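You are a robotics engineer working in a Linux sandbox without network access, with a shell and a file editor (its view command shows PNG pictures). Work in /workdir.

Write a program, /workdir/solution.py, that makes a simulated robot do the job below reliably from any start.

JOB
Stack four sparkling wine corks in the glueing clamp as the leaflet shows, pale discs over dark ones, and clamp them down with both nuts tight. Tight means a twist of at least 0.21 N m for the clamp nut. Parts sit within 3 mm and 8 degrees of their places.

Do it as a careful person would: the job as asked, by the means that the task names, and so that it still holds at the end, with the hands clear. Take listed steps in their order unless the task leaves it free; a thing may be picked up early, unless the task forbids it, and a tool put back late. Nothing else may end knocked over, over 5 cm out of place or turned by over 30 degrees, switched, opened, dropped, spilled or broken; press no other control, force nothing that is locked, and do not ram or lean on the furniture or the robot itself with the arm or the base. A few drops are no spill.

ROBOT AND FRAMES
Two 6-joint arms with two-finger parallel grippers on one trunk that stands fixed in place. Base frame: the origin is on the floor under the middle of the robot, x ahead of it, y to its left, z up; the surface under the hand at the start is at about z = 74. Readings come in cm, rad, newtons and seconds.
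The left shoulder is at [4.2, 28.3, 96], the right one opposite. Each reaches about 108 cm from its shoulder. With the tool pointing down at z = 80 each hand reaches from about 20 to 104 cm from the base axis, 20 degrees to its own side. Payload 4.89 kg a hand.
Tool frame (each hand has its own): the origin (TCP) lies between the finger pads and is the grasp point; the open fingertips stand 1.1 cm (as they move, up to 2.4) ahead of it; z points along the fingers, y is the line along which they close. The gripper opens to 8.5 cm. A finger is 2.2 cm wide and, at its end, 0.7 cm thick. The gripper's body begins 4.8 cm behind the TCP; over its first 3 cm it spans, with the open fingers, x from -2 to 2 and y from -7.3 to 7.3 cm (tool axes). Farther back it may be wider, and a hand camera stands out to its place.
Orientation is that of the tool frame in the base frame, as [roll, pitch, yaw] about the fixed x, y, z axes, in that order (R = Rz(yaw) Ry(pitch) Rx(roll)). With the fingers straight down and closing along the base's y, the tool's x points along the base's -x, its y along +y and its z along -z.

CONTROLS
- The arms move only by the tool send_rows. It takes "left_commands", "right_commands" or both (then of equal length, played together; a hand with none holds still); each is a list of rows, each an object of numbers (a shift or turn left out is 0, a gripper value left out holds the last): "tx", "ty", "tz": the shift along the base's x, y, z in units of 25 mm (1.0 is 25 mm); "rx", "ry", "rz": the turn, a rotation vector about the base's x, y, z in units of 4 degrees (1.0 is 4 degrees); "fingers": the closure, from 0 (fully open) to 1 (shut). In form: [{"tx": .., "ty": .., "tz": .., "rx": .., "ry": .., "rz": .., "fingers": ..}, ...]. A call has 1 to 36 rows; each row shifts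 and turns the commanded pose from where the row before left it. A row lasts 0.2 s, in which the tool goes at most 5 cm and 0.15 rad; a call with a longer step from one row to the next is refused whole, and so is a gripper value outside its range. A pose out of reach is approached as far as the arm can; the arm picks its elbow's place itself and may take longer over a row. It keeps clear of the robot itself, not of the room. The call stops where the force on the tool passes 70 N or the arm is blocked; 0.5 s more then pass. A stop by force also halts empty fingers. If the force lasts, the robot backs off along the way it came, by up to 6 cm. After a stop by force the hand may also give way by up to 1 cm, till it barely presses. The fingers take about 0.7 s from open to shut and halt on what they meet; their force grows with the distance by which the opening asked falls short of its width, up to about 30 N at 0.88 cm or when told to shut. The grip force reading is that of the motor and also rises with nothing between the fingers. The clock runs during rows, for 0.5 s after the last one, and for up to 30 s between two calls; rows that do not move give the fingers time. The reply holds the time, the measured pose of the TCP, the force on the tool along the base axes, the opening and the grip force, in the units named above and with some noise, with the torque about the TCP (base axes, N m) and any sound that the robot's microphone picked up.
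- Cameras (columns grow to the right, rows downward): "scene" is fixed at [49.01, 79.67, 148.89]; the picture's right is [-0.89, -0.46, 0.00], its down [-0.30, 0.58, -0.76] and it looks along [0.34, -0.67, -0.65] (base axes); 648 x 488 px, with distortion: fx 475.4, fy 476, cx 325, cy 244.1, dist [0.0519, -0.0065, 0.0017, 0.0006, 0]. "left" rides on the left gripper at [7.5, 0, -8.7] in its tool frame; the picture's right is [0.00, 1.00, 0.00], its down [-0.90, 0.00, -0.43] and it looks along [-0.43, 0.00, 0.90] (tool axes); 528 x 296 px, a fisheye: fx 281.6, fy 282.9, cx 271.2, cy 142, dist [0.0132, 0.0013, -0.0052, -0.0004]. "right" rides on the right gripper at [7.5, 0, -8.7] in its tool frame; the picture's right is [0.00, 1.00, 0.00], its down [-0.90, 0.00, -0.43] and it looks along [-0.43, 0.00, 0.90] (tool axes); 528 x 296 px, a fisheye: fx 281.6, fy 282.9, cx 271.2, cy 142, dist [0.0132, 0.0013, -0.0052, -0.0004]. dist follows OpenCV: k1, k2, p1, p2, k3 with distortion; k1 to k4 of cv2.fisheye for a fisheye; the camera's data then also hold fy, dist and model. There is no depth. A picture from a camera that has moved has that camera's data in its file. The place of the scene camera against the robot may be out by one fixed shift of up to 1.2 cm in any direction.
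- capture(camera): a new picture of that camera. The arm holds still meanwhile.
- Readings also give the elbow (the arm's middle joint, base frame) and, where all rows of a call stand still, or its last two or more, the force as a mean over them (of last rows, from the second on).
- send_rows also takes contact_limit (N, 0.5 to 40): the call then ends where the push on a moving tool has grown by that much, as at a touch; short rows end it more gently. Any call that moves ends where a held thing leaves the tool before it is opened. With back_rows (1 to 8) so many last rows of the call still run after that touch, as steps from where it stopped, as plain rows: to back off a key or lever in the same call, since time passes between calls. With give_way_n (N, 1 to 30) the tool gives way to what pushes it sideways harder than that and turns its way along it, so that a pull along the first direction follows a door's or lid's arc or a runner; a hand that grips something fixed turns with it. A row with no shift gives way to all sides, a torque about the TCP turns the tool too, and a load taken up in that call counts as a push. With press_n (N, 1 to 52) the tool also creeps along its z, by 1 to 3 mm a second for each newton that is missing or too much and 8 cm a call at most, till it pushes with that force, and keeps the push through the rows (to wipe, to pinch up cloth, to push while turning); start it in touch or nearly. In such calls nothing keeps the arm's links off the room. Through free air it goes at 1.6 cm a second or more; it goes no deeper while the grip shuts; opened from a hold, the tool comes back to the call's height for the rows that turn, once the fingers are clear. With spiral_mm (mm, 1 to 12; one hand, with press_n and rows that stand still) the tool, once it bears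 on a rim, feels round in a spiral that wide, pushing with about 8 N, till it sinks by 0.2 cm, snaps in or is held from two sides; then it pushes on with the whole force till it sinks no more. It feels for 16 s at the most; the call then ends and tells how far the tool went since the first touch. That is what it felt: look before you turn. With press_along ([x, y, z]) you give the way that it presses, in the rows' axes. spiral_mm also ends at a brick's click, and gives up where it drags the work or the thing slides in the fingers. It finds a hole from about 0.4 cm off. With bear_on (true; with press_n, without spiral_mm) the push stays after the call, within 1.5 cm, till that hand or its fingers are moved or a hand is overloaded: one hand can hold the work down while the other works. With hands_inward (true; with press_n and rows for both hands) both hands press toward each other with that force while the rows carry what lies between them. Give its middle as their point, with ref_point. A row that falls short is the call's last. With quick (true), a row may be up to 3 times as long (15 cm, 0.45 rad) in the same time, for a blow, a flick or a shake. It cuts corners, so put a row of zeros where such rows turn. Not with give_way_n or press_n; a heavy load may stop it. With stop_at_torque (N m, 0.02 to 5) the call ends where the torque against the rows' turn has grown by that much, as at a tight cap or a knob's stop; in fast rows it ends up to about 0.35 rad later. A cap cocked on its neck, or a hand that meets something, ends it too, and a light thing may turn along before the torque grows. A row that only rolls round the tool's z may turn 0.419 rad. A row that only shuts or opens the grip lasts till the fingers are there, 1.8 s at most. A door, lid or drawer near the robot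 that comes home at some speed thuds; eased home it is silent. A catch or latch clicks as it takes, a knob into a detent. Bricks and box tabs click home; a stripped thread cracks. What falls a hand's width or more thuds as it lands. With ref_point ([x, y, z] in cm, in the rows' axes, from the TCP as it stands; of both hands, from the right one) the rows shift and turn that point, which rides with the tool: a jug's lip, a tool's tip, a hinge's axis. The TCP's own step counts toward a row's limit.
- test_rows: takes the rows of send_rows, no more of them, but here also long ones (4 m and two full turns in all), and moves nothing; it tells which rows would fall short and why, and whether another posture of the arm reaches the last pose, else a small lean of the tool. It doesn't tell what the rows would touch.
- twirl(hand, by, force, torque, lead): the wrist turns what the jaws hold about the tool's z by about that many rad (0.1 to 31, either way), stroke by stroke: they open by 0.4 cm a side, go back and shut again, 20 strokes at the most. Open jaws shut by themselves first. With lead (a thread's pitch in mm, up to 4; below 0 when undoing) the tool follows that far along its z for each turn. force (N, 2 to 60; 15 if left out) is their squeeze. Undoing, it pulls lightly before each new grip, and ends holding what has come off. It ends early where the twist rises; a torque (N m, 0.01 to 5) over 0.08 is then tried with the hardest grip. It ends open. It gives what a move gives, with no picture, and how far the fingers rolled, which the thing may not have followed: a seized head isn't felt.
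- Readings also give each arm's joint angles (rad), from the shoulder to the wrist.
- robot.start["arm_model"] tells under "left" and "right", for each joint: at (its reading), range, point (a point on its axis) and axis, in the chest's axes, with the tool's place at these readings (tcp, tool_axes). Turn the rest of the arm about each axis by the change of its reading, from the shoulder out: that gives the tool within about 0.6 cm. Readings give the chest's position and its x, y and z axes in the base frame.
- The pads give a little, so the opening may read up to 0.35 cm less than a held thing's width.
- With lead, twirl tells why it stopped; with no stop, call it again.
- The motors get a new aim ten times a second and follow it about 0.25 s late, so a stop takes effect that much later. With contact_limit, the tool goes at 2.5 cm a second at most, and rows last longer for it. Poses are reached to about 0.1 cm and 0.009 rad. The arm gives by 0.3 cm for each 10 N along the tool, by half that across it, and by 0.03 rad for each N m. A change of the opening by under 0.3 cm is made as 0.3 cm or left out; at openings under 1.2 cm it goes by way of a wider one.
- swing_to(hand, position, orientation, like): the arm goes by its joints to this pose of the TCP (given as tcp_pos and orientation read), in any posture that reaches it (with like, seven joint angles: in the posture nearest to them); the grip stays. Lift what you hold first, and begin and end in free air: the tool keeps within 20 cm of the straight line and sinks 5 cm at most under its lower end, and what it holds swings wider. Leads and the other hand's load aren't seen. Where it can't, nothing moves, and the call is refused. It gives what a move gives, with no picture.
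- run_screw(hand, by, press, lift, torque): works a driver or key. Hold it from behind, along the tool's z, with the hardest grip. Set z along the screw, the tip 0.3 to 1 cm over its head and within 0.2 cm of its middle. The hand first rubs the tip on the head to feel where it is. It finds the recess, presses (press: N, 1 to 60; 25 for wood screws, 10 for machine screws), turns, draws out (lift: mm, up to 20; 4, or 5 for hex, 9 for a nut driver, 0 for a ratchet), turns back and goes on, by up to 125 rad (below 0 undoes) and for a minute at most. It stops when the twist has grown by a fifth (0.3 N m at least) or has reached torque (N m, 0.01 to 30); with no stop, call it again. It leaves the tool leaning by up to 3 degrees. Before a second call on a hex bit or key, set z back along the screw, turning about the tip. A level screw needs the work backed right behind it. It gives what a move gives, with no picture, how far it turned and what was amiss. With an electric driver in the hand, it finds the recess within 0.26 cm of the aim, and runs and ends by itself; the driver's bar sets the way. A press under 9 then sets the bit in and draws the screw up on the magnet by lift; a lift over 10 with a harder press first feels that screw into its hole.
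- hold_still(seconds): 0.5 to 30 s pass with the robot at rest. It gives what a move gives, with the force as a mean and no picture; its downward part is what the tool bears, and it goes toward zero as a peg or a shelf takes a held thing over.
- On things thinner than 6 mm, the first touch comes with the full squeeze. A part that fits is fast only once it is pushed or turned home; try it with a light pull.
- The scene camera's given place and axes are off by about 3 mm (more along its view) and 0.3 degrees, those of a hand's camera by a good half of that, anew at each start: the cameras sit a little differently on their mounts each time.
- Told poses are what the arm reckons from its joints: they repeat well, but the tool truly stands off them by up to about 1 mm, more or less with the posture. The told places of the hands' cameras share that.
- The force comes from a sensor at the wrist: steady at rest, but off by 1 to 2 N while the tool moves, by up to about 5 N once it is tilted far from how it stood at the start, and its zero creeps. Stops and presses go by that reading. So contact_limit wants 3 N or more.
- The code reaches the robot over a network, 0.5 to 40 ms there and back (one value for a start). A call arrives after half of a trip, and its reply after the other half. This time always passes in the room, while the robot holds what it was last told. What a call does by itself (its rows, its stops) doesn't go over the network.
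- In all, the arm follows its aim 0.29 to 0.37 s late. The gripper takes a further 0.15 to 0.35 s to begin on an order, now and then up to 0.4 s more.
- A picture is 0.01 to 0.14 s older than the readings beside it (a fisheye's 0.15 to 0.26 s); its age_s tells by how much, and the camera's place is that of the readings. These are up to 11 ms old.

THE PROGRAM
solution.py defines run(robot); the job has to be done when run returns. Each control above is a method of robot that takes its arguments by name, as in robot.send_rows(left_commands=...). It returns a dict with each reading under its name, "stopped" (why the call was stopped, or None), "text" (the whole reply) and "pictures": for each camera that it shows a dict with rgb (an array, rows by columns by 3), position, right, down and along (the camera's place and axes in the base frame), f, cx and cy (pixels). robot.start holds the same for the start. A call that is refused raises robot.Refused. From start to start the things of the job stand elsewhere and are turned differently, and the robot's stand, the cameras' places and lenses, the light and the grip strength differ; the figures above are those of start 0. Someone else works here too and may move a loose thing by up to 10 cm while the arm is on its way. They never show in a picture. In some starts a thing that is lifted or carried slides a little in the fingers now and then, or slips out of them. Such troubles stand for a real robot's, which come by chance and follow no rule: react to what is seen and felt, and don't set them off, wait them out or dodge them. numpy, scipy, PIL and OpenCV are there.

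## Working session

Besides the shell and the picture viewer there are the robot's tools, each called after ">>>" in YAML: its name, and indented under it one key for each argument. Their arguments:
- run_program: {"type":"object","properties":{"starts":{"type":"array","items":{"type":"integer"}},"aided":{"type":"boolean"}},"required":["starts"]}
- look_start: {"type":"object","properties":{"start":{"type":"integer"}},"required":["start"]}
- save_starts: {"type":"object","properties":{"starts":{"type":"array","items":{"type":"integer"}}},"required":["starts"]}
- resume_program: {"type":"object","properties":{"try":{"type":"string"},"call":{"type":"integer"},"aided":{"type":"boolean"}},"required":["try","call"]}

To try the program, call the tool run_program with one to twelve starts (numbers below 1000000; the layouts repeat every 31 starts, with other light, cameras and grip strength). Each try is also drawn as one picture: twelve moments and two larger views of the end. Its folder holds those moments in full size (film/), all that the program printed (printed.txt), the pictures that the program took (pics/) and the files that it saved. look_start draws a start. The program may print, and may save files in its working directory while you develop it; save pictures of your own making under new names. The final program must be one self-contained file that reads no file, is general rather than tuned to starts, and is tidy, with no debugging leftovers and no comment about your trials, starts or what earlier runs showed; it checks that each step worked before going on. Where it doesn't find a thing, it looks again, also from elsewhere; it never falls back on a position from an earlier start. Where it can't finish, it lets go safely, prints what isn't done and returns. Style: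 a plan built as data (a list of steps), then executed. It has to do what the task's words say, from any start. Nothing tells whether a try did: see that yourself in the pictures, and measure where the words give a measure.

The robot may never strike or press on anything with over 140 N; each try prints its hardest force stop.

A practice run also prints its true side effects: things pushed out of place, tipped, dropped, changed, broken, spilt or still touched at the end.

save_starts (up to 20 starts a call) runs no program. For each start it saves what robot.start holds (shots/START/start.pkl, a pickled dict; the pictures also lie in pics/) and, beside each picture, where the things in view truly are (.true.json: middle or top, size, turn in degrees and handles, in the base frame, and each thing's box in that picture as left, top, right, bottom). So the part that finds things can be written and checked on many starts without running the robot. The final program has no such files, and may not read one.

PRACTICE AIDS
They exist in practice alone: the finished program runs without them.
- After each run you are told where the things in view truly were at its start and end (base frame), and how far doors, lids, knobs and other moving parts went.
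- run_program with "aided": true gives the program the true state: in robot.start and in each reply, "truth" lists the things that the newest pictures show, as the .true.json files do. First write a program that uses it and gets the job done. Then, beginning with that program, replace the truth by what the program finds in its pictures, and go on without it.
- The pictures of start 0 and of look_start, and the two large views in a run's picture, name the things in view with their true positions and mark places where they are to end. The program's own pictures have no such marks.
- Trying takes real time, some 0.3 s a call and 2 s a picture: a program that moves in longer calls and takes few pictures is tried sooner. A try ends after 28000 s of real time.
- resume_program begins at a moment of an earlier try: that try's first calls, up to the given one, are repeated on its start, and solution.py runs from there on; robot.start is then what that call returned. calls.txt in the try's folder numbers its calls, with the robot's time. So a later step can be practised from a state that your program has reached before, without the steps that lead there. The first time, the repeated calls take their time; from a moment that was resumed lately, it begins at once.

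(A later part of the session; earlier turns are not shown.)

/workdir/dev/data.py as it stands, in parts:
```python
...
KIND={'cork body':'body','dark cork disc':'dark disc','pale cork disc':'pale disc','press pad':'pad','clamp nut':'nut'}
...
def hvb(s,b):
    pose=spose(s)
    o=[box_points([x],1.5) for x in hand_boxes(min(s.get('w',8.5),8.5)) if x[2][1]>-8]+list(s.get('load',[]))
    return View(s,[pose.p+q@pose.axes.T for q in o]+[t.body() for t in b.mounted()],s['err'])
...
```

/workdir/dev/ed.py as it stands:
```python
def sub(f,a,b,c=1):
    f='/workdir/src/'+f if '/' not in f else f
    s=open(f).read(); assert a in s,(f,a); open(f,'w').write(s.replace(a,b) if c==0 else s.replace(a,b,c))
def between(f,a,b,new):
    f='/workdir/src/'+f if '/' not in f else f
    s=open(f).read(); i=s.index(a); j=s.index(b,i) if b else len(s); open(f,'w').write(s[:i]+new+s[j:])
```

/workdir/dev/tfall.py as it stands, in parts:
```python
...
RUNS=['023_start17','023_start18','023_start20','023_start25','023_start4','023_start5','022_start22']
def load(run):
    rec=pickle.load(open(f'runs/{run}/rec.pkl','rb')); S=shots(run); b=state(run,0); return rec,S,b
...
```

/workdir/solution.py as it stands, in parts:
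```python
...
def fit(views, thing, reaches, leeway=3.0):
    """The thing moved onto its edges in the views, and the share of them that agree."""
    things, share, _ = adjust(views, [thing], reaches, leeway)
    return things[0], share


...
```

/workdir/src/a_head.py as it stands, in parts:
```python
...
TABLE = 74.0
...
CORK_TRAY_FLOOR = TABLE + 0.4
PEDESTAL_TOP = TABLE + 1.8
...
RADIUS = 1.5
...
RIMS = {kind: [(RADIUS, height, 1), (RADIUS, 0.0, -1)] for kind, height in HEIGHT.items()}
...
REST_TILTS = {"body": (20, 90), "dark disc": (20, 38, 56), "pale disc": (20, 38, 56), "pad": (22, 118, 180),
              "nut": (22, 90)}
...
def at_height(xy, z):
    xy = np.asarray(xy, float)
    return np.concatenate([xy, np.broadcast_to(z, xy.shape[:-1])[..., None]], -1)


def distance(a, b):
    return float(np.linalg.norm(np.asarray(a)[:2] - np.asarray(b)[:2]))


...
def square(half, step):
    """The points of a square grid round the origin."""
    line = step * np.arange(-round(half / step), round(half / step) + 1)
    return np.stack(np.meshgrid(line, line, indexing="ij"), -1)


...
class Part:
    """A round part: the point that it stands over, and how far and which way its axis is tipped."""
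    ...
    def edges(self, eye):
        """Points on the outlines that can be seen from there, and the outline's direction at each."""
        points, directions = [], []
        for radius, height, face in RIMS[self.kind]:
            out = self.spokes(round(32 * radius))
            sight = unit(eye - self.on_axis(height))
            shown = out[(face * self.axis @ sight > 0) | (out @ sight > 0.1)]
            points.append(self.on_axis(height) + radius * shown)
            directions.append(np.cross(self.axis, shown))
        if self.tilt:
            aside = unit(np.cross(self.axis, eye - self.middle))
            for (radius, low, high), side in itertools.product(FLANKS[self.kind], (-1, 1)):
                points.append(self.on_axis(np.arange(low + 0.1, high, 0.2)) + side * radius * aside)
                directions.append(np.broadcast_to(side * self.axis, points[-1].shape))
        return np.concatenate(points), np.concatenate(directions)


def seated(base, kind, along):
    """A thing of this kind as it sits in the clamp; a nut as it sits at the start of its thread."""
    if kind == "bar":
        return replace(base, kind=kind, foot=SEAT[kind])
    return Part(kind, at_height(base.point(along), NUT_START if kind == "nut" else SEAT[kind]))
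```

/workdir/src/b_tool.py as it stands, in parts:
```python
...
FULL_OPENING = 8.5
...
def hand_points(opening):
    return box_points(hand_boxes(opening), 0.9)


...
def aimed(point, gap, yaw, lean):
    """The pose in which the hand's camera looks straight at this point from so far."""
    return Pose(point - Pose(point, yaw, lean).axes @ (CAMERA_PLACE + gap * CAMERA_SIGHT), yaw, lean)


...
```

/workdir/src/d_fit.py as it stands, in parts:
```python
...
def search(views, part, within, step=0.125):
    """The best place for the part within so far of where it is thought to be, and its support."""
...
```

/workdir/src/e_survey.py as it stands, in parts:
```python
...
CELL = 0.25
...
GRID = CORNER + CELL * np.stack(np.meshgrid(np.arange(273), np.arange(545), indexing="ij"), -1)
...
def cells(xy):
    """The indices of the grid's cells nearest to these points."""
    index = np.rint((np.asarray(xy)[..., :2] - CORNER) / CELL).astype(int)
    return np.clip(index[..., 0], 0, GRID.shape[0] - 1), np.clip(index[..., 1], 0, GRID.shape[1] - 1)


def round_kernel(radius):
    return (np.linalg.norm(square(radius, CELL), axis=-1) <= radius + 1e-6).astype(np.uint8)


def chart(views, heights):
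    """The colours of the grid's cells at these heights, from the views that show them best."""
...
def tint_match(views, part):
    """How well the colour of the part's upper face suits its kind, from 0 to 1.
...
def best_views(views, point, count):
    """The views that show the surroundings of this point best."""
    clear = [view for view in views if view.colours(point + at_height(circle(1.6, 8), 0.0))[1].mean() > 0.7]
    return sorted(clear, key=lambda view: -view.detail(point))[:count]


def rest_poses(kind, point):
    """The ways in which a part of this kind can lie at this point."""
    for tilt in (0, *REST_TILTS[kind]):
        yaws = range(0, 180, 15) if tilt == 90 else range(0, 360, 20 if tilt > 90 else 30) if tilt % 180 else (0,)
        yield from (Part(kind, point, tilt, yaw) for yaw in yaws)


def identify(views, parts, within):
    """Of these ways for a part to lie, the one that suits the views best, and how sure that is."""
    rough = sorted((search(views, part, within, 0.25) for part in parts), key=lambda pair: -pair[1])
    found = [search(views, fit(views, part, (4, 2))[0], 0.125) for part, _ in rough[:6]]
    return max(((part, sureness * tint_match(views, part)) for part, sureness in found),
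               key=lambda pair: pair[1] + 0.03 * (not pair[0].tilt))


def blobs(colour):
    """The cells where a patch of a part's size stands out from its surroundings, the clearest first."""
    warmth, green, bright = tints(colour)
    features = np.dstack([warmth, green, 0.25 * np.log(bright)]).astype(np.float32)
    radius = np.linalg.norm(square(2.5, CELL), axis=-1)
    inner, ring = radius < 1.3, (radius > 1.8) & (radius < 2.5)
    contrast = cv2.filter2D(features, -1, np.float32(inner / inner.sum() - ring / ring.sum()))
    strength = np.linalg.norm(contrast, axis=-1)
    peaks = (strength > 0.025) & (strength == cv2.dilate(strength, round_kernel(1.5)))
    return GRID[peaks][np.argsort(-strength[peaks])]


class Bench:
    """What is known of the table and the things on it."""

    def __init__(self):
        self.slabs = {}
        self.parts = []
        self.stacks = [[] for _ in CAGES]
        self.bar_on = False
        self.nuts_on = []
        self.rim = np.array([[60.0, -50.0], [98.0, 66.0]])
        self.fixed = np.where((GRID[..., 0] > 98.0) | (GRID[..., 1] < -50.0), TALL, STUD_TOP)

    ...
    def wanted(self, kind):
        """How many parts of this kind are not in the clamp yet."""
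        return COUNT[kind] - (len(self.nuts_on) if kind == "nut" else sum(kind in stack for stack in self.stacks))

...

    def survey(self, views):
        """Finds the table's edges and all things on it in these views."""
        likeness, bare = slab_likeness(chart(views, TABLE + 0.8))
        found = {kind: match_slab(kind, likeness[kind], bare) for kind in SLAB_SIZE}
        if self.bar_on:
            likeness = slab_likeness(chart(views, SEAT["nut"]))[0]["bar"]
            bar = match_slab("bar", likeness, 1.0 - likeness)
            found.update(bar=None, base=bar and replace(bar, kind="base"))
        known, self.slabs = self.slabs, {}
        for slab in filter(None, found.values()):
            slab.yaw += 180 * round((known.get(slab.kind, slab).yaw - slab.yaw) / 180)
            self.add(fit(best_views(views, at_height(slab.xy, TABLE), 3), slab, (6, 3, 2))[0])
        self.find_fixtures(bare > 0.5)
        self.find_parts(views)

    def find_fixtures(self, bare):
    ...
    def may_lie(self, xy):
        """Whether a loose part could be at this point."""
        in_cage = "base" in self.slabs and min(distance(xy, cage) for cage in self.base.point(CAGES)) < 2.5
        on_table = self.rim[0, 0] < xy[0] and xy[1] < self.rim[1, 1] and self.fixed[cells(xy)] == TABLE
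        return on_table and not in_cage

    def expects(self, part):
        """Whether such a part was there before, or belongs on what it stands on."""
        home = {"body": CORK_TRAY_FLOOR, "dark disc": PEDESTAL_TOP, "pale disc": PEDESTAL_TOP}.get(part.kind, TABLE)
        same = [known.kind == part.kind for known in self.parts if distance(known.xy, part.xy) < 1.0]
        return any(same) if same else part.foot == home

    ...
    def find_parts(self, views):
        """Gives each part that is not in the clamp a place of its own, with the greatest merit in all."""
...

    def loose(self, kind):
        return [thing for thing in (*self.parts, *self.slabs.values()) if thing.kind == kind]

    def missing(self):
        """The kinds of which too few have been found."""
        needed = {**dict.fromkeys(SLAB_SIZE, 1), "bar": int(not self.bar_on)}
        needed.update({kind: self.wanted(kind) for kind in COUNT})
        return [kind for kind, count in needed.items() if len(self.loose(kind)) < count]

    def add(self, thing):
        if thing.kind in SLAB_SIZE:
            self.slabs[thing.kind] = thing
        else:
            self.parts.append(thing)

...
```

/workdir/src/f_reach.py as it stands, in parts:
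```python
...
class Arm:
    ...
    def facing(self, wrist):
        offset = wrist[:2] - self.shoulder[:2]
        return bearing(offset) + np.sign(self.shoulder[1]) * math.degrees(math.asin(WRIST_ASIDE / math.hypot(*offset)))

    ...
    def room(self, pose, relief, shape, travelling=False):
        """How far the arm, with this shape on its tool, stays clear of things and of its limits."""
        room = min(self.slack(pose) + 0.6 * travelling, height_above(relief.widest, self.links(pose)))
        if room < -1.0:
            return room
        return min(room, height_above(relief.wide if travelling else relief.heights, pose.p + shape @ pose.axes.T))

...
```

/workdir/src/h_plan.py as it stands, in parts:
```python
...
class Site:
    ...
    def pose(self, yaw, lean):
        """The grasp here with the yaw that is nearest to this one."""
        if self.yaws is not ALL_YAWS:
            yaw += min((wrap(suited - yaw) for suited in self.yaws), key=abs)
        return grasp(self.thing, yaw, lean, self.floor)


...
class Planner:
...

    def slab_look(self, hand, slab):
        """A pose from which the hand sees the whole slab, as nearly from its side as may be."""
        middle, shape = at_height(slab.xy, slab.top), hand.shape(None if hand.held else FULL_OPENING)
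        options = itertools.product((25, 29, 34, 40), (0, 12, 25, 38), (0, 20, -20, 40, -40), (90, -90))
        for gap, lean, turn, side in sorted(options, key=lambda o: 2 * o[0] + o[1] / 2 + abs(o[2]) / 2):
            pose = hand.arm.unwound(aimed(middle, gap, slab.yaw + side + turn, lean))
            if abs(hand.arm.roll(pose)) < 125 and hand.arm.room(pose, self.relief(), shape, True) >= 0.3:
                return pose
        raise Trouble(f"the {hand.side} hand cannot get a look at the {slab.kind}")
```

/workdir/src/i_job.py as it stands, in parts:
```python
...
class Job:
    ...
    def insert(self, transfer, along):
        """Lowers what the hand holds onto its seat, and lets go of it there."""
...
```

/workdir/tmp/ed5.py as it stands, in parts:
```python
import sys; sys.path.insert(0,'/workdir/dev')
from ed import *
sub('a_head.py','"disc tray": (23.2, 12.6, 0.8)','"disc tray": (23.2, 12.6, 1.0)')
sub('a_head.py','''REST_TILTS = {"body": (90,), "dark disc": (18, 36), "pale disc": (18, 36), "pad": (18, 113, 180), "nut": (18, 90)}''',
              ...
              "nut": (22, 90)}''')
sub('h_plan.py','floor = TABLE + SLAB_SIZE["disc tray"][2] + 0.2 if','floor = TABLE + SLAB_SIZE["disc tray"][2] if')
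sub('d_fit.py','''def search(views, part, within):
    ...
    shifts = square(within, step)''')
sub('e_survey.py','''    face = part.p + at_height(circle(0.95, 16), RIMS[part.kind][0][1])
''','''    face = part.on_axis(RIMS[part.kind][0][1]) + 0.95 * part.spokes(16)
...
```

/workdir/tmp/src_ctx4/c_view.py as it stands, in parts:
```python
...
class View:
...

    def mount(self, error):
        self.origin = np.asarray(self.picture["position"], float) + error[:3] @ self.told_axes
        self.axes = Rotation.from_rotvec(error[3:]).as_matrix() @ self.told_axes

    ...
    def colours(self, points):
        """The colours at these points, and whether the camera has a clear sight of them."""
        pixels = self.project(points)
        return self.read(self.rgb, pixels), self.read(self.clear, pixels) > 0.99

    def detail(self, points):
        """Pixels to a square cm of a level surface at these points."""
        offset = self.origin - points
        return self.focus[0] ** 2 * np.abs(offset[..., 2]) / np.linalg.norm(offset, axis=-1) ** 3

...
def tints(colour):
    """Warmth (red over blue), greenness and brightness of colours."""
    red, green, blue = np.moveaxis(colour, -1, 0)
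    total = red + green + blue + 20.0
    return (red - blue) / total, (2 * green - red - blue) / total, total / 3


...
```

View /workdir/tmp/p.png

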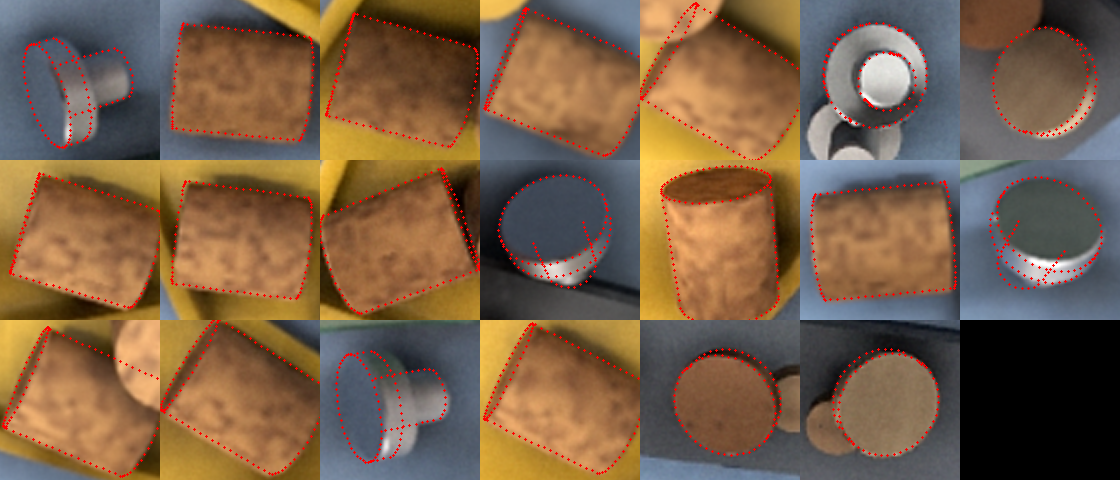

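```bash
cd /workdir && cat > tmp/ed6.py <<'EOF'
import sys; sys.path.insert(0,'/workdir/dev')
from ed import *
sub('a_head.py','''                directions.append(np.broadcast_to(side * self.axis, points[-1].shape))
        return np.concatenate(points), np.concatenate(directions)
''','''                directions.append(np.broadcast_to(side * self.axis, points[-1].shape))
        points, directions = np.concatenate(points), np.concatenate(directions)
        shown = ~self.hides(points, eye)
        return points[shown], directions[shown]

    def hides(self, points, eye):
        """Which of these points lie behind its widest piece."""
        share = (self.middle - points) @ self.axis / ((eye - points) @ self.axis + 1e-9)
        crossing = points + share[:, None] * (eye - points)
        return (share > 0) & (np.linalg.norm(crossing - self.middle, axis=-1) < RADIUS - 0.05)
''')
between('e_survey.py','    def survey(self, views)','        likeness, bare = slab','''    def survey(self, views):
        """Finds the table's edges and the things on it in these views; parts only where they are expected."""
''')
sub('e_survey.py','''        self.find_parts(views)
''','''        self.parts = [part for part in self.upright_parts(views) if not known or self.knows(part)]
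''')
between('e_survey.py','    def expects','    def loose','''    def knows(self, part):
        return any(known.kind == part.kind and not known.tilt and distance(known.xy, part.xy) < 1.0
                   for known in self.parts)

    def expects(self, part):
        """Whether such a part was there before, or belongs on what it stands on."""
        home = {"body": CORK_TRAY_FLOOR, "dark disc": PEDESTAL_TOP, "pale disc": PEDESTAL_TOP}.get(part.kind, TABLE)
        return self.knows(part) if self.parts else part.foot == home

    def patches(self, views, kind):
        """Upright parts of this kind where patches of its colour show, each with the views that show it best."""
        floor = self.floor(kind, GRID)
        for xy in filter(self.may_lie, blobs(chart(views, floor + RIMS[kind][0][1]))):
            part = Part(kind, at_height(xy, floor[cells(xy)]))
            near = best_views(views, part.p, 3)
            if near and tint_match(near, part):
                yield part, near

    def candidates(self, views, kind):
        """All that looks like an upright part of this kind, each with its merit."""
        for part, near in self.patches(views, kind):
            part, sureness = search(near, part, 1.75)
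            sureness *= tint_match(near, part)
            if sureness > 0.4 and self.may_lie(part.xy):
                yield sureness + 0.25 * self.expects(part), part

    def upright_parts(self, views):
        """Gives each part that is not in the clamp a place of its own, with the greatest merit in all."""
        found = [pair for kind in filter(self.wanted, COUNT) for pair in self.candidates(views, kind)]
        places = []
        for merit, part in sorted(found, key=lambda pair: -pair[0]):
            same = next((place for place in places if distance(part.xy, place[0][1].xy) < 2.5), None)
            places.append([(merit, part)]) if same is None else same.append((merit, part))
        offers = [[next((pair for pair in place if pair[1].kind == kind), (0.0, None)) for place in places]
                  for kind in COUNT for _ in range(self.wanted(kind))]
        merits = np.array([[merit for merit, _ in row] for row in offers], ndmin=2)
        chosen = zip(*optimize.linear_sum_assignment(merits, maximize=True))
        return [offers[row][column][1] for row, column in chosen if merits[row, column]]

    def rest_poses(self, kind, xy):
        """The ways in which a part of this kind can lie about here."""
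        floors = np.unique(self.floor(kind, xy + square(1.5, 0.5)))
        for floor, tilt in itertools.product(floors, (0, *REST_TILTS[kind])):
            if not (tilt and floor == PEDESTAL_TOP):
                yaws = range(0, 180, 15) if tilt == 90 else range(0, 360, 20 if tilt > 90 else 30)
                yield from (Part(kind, at_height(xy, floor), tilt, yaw) for yaw in (yaws if tilt % 180 else (0,)))

    def is_new(self, part):
        """Whether there is room for this part beside those that are known."""
        return all(np.linalg.norm(part.middle - known.middle) > 2.0 for known in self.parts)

    def suspects(self, views, kind):
        """What may be a stray part of this kind, the likeliest first."""
        found = []
        for patch, near in self.patches(views, kind):
            if self.is_new(patch):
                part, sureness = identify(near, self.rest_poses(kind, patch.xy), 1.5)
                if sureness > 0.3 and self.is_new(part):
                    found.append((sureness - 0.15 * sum(distance(xy, part.xy) < 1.5 for xy in self.doubted), part))
        return [part for _, part in sorted(found, key=lambda pair: -pair[0])]

''')
between('e_survey.py','def rest_poses(kind, point)','def identify','')
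sub('e_survey.py','''        self.stacks = [[] for''','''        self.doubted = []
        self.stacks = [[] for''')
sub('h_plan.py','''    def slab_look(''','''    def close_looks(self, part):
        """The nearer hand, and poses from which it sees the part from several sides."""
        hand = min(self.hands, key=lambda hand: distance(part.xy, hand.arm.shoulder))
        options = sorted(itertools.product((16, 19, 23, 28), (0, 15, 30, 42), (0, 25, -25, 50, -50)),
                         key=lambda option: 3 * option[0] + option[1] / 2 + abs(option[2]) / 2)
        poses = []
        for roll in (-100, 0, 100):
            tried = (aimed(part.middle, gap, hand.arm.facing(part.p) + roll + turn, lean) for gap, lean, turn in options)
            poses += itertools.islice((pose for pose in tried if pose.p[2] > part.top + 3.0 and hand.arm.room(
                pose, self.relief(), hand_points(FULL_OPENING), True) >= 1.0), 1)
        return hand, poses

    def slab_look(''')
EOF
python3 tmp/ed6.py; sh dev/build.sh; cat > dev/thunt.py <<'EOF'
import sys; sys.path.insert(0,'dev')
from tfall import *
for run in sys.argv[1:] or RUNS:
    rec,S,b=load(run); far=[hvb(s,b) for s in S[rec['first']:rec['first']+7]]; n=len(b.parts)
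    t0=time.time(); b.survey(far); print(run,n,len(b.parts),b.missing(),f'{time.time()-t0:.1f}s')
    for kind in COUNT:
        t0=time.time(); sus=b.suspects(far,kind); out=f'  {kind[:4]} {time.time()-t0:.0f}s: '
        T=[x for x in rec['close'] if KIND[x[0]['name']]==kind and all(distance(x[0]['centre'],p.xy)>1 for p in b.parts)]; hit=set()
        for p in sus[:6]:
            s=identify(best_views(far,p.p,3),[p],0.25)[1]; m=[x for x in T if distance(x[0]['centre'],p.xy)<1.6]
            if m:
                t,i,j=m[0]; hit.add(i); q,s2=identify([hvb(x,b) for x in S[i:j]],b.rest_poses(kind,p.xy),1.25)
                out+=f"[T{t['tilt']} {s:.2f} -> t{q.tilt} z{q.foot:.1f} {s2:.2f}] "
            else: out+=f"x{s:.2f}({p.xy[0]:.0f},{p.xy[1]:.0f},t{p.tilt}) "
        print(out,'MISSED '+str([x[0]['centre'] for x in T if x[1] not in hit]) if len(hit)<len(T) else '',flush=True)
EOF
(python3 dev/thunt.py 023_start17 023_start18 023_start20 022_start22 > tmp/p1.txt 2>&1 & python3 dev/thunt.py 023_start25 023_start4 023_start5 > tmp/p2.txt 2>&1; wait); cat tmp/p1.txt tmp/p2.txt
```

```text
023_start17 11 10 ['body', 'dark disc', 'pale disc', 'pad', 'nut'] 10.8s
  body 23s: [T90 0.70 -> t90 z74.0 0.73] x0.58(72,-13,t20) x0.51(64,24,t90) x0.50(66,-0,t90) x0.40(81,-33,t20) x0.24(114,69,t20)  MISSED [[69.6, 37.4, 75.9]]
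  dark 6s: [T0 0.84 -> t0 z74.0 0.84] x0.36(95,34,t20) x0.52(82,33,t0) x0.46(67,-1,t20) x0.49(64,26,t20) x0.46(82,35,t56)  
  pale 16s: [T0 0.91 -> t0 z75.0 0.87] [T180 0.89 -> t0 z74.0 0.78] x0.86(68,-19,t0) [T180 0.76 -> t0 z74.0 0.82] [T180 0.76 -> t0 z74.0 0.80] x0.67(68,-20,t38)  
  pad 51s: [T0 0.82 -> t0 z75.0 0.68] x0.74(72,-12,t180) x0.72(82,-34,t0) x0.54(113,-49,t22) x0.60(117,-48,t22) x0.63(81,-33,t0)  MISSED [[80.5, 4.8, 75.2]]
  nut 10s: x0.79(95,34,t0) x0.61(69,50,t90) x0.60(69,51,t90) x0.59(72,-12,t22) x0.48(64,40,t90) x0.48(64,40,t90)  
023_start18 12 12 ['body', 'dark disc', 'pale disc', 'pad', 'nut'] 9.9s
  body 16s: [T90 0.67 -> t90 z74.0 0.71] x0.59(67,-11,t20) [T90 0.54 -> t90 z74.4 0.58] x0.51(68,27,t90) x0.50(64,2,t20) x0.50(105,37,t0)  
  dark 5s: [T0 0.86 -> t0 z74.0 0.86] x0.53(75,50,t0) x0.51(68,28,t20) x0.48(90,34,t56) x0.47(64,1,t20) x0.33(108,37,t20)  
  pale 11s: [T0 0.90 -> t0 z75.0 0.88] x0.80(90,-15,t20) x0.42(74,-14,t38) x0.39(67,-13,t38) x0.38(74,-13,t20) x0.34(102,28,t38)  
  pad 51s: x0.79(67,-10,t180) [T25 0.71 -> t22 z74.0 0.54] [T25 0.72 -> t22 z74.0 0.53] x0.56(120,-48,t22) x0.36(112,68,t22) x0.47(76,-50,t118)  
  nut 11s: x0.65(108,37,t22) x0.54(67,-10,t0) x0.52(67,45,t90) x0.50(66,52,t90) x0.45(84,40,t90) x0.43(80,55,t90)  
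023_start20 12 11 ['body', 'dark disc', 'pad', 'nut'] 10.6s
  body 23s: [T0 0.74 -> t0 z74.4 0.74] [T90 0.67 -> t90 z74.4 0.67] x0.56(108,-50,t90) [T90 0.57 -> t90 z74.4 0.71] [T90 0.60 -> t90 z74.4 0.67] x0.53(114,69,t20)  
  dark 5s: x0.65(77,50,t56) x0.64(72,41,t0) [T0 0.62 -> t0 z75.0 0.60] x0.52(73,29,t0) x0.46(69,2,t20) x0.38(89,47,t0)  
  pale 13s: x0.58(102,4,t0) x0.57(97,-13,t0) x0.42(88,-16,t38) x0.39(88,-17,t20) x0.37(89,-16,t38) x0.34(109,-5,t56)  
  pad 52s: x0.58(114,-48,t22) x0.62(116,-47,t22) [T0 0.61 -> t0 z74.0 0.46] [T0 0.58 -> t0 z74.0 0.59] x0.49(116,67,t22) x0.42(111,49,t22)  
  nut 10s: x0.82(89,47,t0) x0.54(65,48,t90) x0.47(68,43,t90) x0.46(69,37,t90) x0.41(84,41,t90) x0.44(77,56,t90)  
022_start22 9 9 ['body', 'dark disc', 'pale disc', 'pad', 'nut'] 9.7s
  body 16s: [T0 0.79 -> t0 z74.4 0.75] [T0 0.79 -> t0 z74.4 0.75] [T0 0.69 -> t0 z74.4 0.71] x0.66(73,-20,t20) x0.61(107,-50,t90) x0.25(114,69,t20)  
  dark 6s: [T0 0.78 -> t0 z75.0 0.82] [T18 0.75 -> t20 z75.0 0.79] x0.69(77,51,t0) x0.50(82,47,t0) x0.46(67,29,t20) x0.48(69,2,t0)  
  pale 16s: [T0 0.89 -> t0 z75.0 0.87] [T21 0.89 -> t20 z75.0 0.81] [T21 0.87 -> t20 z75.0 0.80] x0.62(96,8,t0) x0.43(80,-20,t20) x0.43(80,-20,t20)  
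  pad 47s: x0.84(73,-19,t180) x0.84(73,-19,t180) x0.69(73,-19,t0) x0.60(121,-48,t22) x0.72(75,-13,t180) [T0 0.65 -> t0 z74.0 0.49]  
  nut 10s: x0.82(94,39,t0) x0.50(75,-13,t0) x0.48(71,40,t90) x0.46(73,-19,t0) x0.37(73,56,t90) x0.44(87,54,t90)  
023_start25 11 10 ['body', 'dark disc', 'pale disc', 'pad', 'nut'] 11.7s
  body 21s: [T0 0.68 -> t0 z74.4 0.71] [T90 0.56 -> t90 z74.4 0.59] [T90 0.43 -> t90 z74.4 0.59] x0.53(72,-28,t20) x0.50(78,-13,t20) x0.49(114,69,t20)  
  dark 7s: [T0 0.63 -> t0 z75.0 0.76] x0.61(76,50,t0) x0.61(76,50,t0) x0.57(75,40,t0) x0.55(77,22,t56) x0.49(77,35,t38)  
  pale 13s: [T0 0.90 -> t0 z74.0 0.86] x0.84(72,-11,t20) x0.38(75,-17,t20) x0.43(70,-26,t56) x0.37(79,-30,t20) x0.40(79,-29,t38)  
  pad 52s: x0.74(72,-11,t0) x0.72(78,-13,t0) x0.55(119,-48,t22) x0.46(113,68,t22) x0.46(73,-16,t118) x0.47(76,-50,t118)  MISSED [[69.3, -26.2, 75.2]]
  nut 12s: x0.73(108,51,t90) x0.61(64,44,t90) x0.61(67,53,t90) x0.51(63,40,t90) x0.44(76,52,t90) x0.00(81,41,t90)  
023_start4 11 11 ['body', 'dark disc', 'pale disc', 'pad', 'nut'] 9.9s
  body 20s: x0.59(107,-50,t90) x0.49(70,24,t90) x0.49(71,-16,t0) x0.48(66,-0,t90) x0.44(72,-6,t20) x0.48(85,38,t90)  MISSED [[79.6, 33.2, 75.5], [85.3, 39.9, 75.9]]
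  dark 5s: [T0 0.86 -> t0 z74.0 0.86] x0.55(100,22,t20) x0.53(79,35,t56) x0.52(71,26,t20) x0.48(66,-1,t20) x0.37(65,0,t56)  
  pale 15s: [T0 0.93 -> t0 z75.0 0.82] [T0 0.81 -> t0 z75.0 0.82] x0.44(69,-17,t38) x0.44(69,-17,t38) x0.44(74,-15,t38) x0.38(74,-15,t0)  
  pad 51s: x0.74(71,-15,t0) x0.64(113,-47,t22) x0.69(121,-47,t22) x0.49(117,69,t22) [T118 0.57 -> t118 z74.0 0.44] x0.44(78,-3,t118)  
  nut 9s: x0.75(101,22,t0) x0.47(85,37,t90) x0.44(71,-16,t0) x0.47(72,39,t90) x0.40(73,54,t90) x0.41(89,51,t90)  
023_start5 11 11 ['body', 'dark disc', 'pale disc', 'pad', 'nut'] 10.6s
  body 24s: [T90 0.69 -> t90 z74.4 0.64] [T90 0.69 -> t90 z74.4 0.64] [T90 0.67 -> t90 z74.4 0.67] [T90 0.69 -> t90 z74.4 0.64] x0.51(68,26,t90) x0.49(66,1,t90)  
  dark 5s: [T0 0.74 -> t0 z75.0 0.73] x0.57(83,51,t0) x0.50(69,27,t20) x0.45(84,53,t56) x0.44(65,0,t0) x0.34(66,2,t20)  
  pale 18s: [T0 0.86 -> t0 z75.0 0.87] x0.72(69,-23,t0) x0.43(89,-10,t38) x0.41(81,-10,t56) x0.38(80,9,t56) x0.39(109,29,t56)  
  pad 53s: x0.68(83,-8,t0) [T0 0.65 -> t0 z74.0 0.62] x0.68(83,-8,t180) [T0 0.65 -> t0 z74.0 0.63] x0.54(118,-48,t22) x0.51(78,-10,t118)  MISSED [[86.6, 4.3, 75.2]]
  nut 10s: x0.45(75,41,t90) x0.43(79,57,t90) x0.42(86,37,t90) x0.41(92,51,t90) x0.40(83,-8,t0) x0.39(84,54,t90)  
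```

```bash
cd /workdir
cat > tmp/ed7.py <<'EOF'
import sys; sys.path.insert(0,'/workdir/dev')
from ed import *
sub('c_view.py','''    def mount(self, error):
''','''    def mount(self, error):
        self.mount_error = error
''')
between('e_survey.py','def blobs(','class Bench','''def features(colour):
    warmth, green, bright = tints(colour)
    return np.dstack([warmth, green, 0.25 * np.log(bright + 1.0)]).astype(np.float32)


def peaks(strength, least):
    """The cells where the strength has a peak, the highest first."""
    found = (strength > least) & (strength == cv2.dilate(strength, round_kernel(1.5)))
    return GRID[found][np.argsort(-strength[found])]


def blobs(colour):
    """The cells where a patch of a part's size stands out from its surroundings."""
    radius = np.linalg.norm(square(2.5, CELL), axis=-1)
    inner, ring = radius < 1.3, (radius > 1.8) & (radius < 2.5)
    contrast = cv2.filter2D(features(colour), -1, np.float32(inner / inner.sum() - ring / ring.sum()))
    return peaks(np.linalg.norm(contrast, axis=-1), 0.025)


def changes(earlier_views, views):
    """The cells where a patch of a part's size differs from how it looked earlier from the same places."""
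    points, total, weight = at_height(GRID, TABLE + 1.8), 0.0, 1e-3
    for earlier, view in zip(earlier_views, views):
        earlier.mount(view.mount_error)
        (before, was_clear), (now, clear) = earlier.colours(points), view.colours(points)
        before, now, clear = features(before), features(now), clear & was_clear
        now -= np.median((now - before)[clear], axis=0)
        beyond = now - np.clip(now, cv2.erode(before, None), cv2.dilate(before, None))
        share = clear * view.detail(points) ** 2
        total, weight = total + share * np.linalg.norm(beyond, axis=-1), weight + share
    return peaks(cv2.GaussianBlur(np.float32(total / weight), (0, 0), 0.9 / CELL), 0.012)


''')
between('e_survey.py','    def patches(','    def upright_parts','''    def candidates(self, views, kind):
        """All that looks like an upright part of this kind, each with its merit."""
        floor = self.floor(kind, GRID)
        for xy in filter(self.may_lie, blobs(chart(views, floor + RIMS[kind][0][1]))):
            part = Part(kind, at_height(xy, floor[cells(xy)]))
            near = best_views(views, part.p, 3)
            if near and tint_match(near, part):
                part, sureness = search(near, part, 1.75)
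                sureness *= tint_match(near, part)
                if sureness > 0.4 and self.may_lie(part.xy):
                    yield sureness + 0.25 * self.expects(part), part

''')
between('e_survey.py','    def rest_poses','    def loose','''    def rest_poses(self, xy):
        """The ways in which a missing part can lie about here."""
        for kind in filter(COUNT.get, self.missing()):
            for floor in np.unique(self.floor(kind, xy + square(1.5, 0.5))):
                for tilt in (0,) if floor == PEDESTAL_TOP else (0, *REST_TILTS[kind]):
                    yaws = range(0, 180, 15) if tilt == 90 else range(0, 360, 20 if tilt > 90 else 30)
                    yield from (Part(kind, at_height(xy, floor), tilt, yaw) for yaw in (yaws if tilt % 180 else (0,)))

    def is_free(self, xy):
        return self.may_lie(xy) and all(distance(xy, part.xy) > 1.5 for part in self.parts)

    def suspects(self, views):
        """What may be a missing part, the likeliest first. It shows where something has changed, or where one was."""
        earlier_views, places = self.last_complete
        places = [*places, *(xy for xy in changes(earlier_views, views) if all(distance(xy, p) > 1.0 for p in places))]
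        found = []
        for xy in filter(self.is_free, places):
            near = best_views(views, at_height(xy, TABLE + 1.0), 3)
            part, sureness = identify(near, self.rest_poses(xy), 1.5) if near else (None, 0.0)
            if sureness > 0.3 and self.is_free(part.xy):
                found.append((sureness - 0.1 * sum(distance(place, part.xy) < 1.5 for place in self.doubted), part))
        return [part for _, part in sorted(found, key=lambda pair: -pair[0])]

''')
sub('e_survey.py','''        self.doubted = []
''','''        self.doubted = []
        self.last_complete = [], []
''')
sub('e_survey.py','''if not known or self.knows(part)]
''','''if not known or self.knows(part)]
        if not self.missing():
            self.last_complete = views, [part.xy for part in self.parts]
''')
between('e_survey.py','def identify','def features','''def identify(views, parts, within):
    """Of these ways for a part to lie, the one that suits the views best, and how sure that is."""
    rough = [search(views, part, within, 0.3) for part in parts]
    rough = sorted(rough, key=lambda pair: -pair[1] * tint_match(views, pair[0]))[:6]
    found = [search(views, fit(views, part, (4, 2))[0], 0.125) for part, _ in rough]
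    return max(((part, sureness * tint_match(views, part)) for part, sureness in found),
               key=lambda pair: pair[1] + 0.03 * (not pair[0].tilt))


''')
EOF
python3 tmp/ed7.py; sh dev/build.sh; cat > dev/thunt.py <<'EOF'
import sys; sys.path.insert(0,'dev')
from tfall import *
import solution
for run in sys.argv[1:] or RUNS:
    rec,S,b=load(run); far=[hvb(s,b) for s in S[rec['first']:rec['first']+7]]; ref=[hvb(s,b) for s in S[:7]]
    b0=Bench(); b0.survey(ref); b.last_complete=b0.last_complete
    b.survey(far); ch=[xy for xy in changes(ref,far) if b.is_free(xy)]; print(run,len(b0.parts),len(b.parts),'changes',len(ch))
    T=[x for x in rec['close'] if all(distance(x[0]['centre'],p.xy)>1 for p in b.parts)]
    for kind in COUNT:
        b.missing=lambda:[kind]
        t0=time.time(); sus=b.suspects(far); out=f'  {kind[:4]} {time.time()-t0:.0f}s: '; hit=set(); shown=[]
        for p in sus:
            m=[x for x in T if distance(x[0]['centre'],p.xy)<2.2]
            if any(distance(p.xy,q)<1.5 for q in shown) or len(shown)>3 or (m and KIND[m[0][0]['name']]!=kind and all(KIND[x[0]['name']]!=kind for x in m)): continue
            shown.append(p.xy); s=identify(best_views(far,p.p,3),[p],0.3)[1]; m=[x for x in m if KIND[x[0]['name']]==kind]
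            if m:
                t,i,j=min(m,key=lambda x:distance(x[0]['centre'],p.xy)); hit.add(i); q,s2=identify([hvb(x,b) for x in S[i:j]],b.rest_poses(p.xy),1.5)
                out+=f"[T{t['tilt']} {s:.2f} >t{q.tilt} {s2:.2f}] "
            else: out+=f"x{s:.2f}({p.xy[0]:.0f},{p.xy[1]:.0f},t{p.tilt}) "
        miss=[x[0]['centre'] for x in T if x[1] not in hit and KIND[x[0]['name']]==kind]
        print(out,'MISSED '+str(miss) if miss else '',flush=True)
EOF
(python3 dev/thunt.py 023_start17 023_start18 023_start20 > tmp/p1.txt 2>&1 & python3 dev/thunt.py 023_start25 023_start4 023_start5 > tmp/p2.txt 2>&1; wait); cat tmp/p1.txt tmp/p2.txt
```

```text
023_start17 18 10 changes 20
  body 6s: [T90 0.70 >t90 0.73] x0.51(64,24,t90) [T90 0.50 >t90 0.51] x0.48(94,34,t20)  
  dark 6s: [T0 0.84 >t0 0.84] x0.36(95,34,t20) x0.52(86,-49,t56) x0.37(64,24,t20)  
  pale 6s: [T0 0.91 >t0 0.86] [T180 0.89 >t0 0.81] x0.38(78,-15,t20) x0.37(72,-15,t38)  
  pad 7s: [T0 0.82 >t0 0.68] [T118 0.49 >t118 0.39] x0.41(72,-15,t22) x0.39(78,-15,t0)  
  nut 6s: x0.79(95,34,t0)  
023_start18 18 12 changes 20
  body 4s: [T90 0.67 >t90 0.71] [T90 0.54 >t90 0.58] x0.49(68,26,t90) x0.50(105,37,t0)  
  dark 5s: [T0 0.86 >t0 0.86] x0.32(108,37,t20) x0.36(68,27,t20)  
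  pale 5s: [T0 0.90 >t0 0.87] x0.40(73,-13,t20) x0.36(68,-13,t38) x0.19(108,37,t56)  
  pad 5s: [T25 0.72 >t22 0.53] x0.36(73,-13,t22) x0.38(68,-13,t22)  
  nut 4s: x0.65(108,37,t22) x0.49(65,48,t90) x0.41(70,37,t90) x0.41(71,46,t90)  
023_start20 18 11 changes 16
  body 5s: [T0 0.74 >t0 0.74] [T90 0.67 >t90 0.67] [T90 0.54 >t90 0.70] x0.51(88,47,t20)  
  dark 5s: [T0 0.53 >t0 0.61] x0.43(89,47,t20) x0.41(72,28,t20)  
  pale 5s: x0.42(88,-16,t38) x0.36(70,27,t56)  
  pad 6s: [T0 0.61 >t0 0.46] [T0 0.59 >t0 0.59] x0.40(71,27,t118) x0.35(87,-16,t22)  
  nut 4s: x0.81(89,47,t0) x0.45(77,57,t90) x0.27(80,48,t90) x0.33(78,53,t90)  
023_start25 18 10 changes 19
  body 5s: [T90 0.69 >t90 0.66] x0.66(108,52,t90) [T90 0.56 >t90 0.59] x0.49(76,-2,t90)  MISSED [[74.7, 40.2, 76.2]]
  dark 6s: x0.85(114,-49,t20) [T0 0.63 >t0 0.76] x0.50(76,17,t56) x0.47(108,51,t20)  
  pale 6s: [T0 0.90 >t0 0.86] x0.84(72,-11,t20) x0.69(107,51,t56) x0.38(75,-17,t20)  
  pad 6s: x0.74(72,-11,t0) x0.60(116,-48,t22) [T118 0.39 >t118 0.48] x0.00(76,16,t118)  
  nut 5s: x0.73(107,51,t90) x0.50(63,41,t90)  
023_start4 18 11 changes 22
  body 6s: [T90 0.78 >t90 0.78] [T90 0.54 >t90 0.67] x0.48(66,-0,t90) x0.38(70,23,t20)  
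  dark 7s: [T0 0.86 >t0 0.86] x0.54(100,22,t20) x0.37(65,0,t56) x0.31(70,23,t20)  
  pale 7s: [T0 0.93 >t0 0.82] x0.34(74,-15,t38) x0.39(68,-16,t56) x0.39(88,-20,t0)  
  pad 8s: [T118 0.57 >t118 0.47] x0.45(69,-16,t22) x0.40(74,-15,t22) x0.42(88,-20,t0)  
  nut 6s: x0.75(101,22,t0) x0.38(71,41,t90) x0.39(72,49,t90)  
023_start5 18 11 changes 16
  body 5s: [T90 0.69 >t90 0.64] [T90 0.67 >t90 0.67] x0.51(68,26,t90) x0.40(83,-10,t0)  
  dark 5s: [T0 0.74 >t0 0.73] x0.37(68,26,t20) x0.39(88,-10,t38) x0.38(82,-10,t38)  
  pale 5s: [T0 0.86 >t0 0.87] x0.43(89,-10,t38) [T0 0.37 >t0 0.87]  
  pad 6s: [T0 0.64 >t0 0.62] [T118 0.43 >t118 0.37] x0.39(89,-10,t118)  
  nut 5s: x0.53(88,41,t0) x0.41(79,56,t22) x0.37(74,43,t90) x0.38(84,54,t90)  
```

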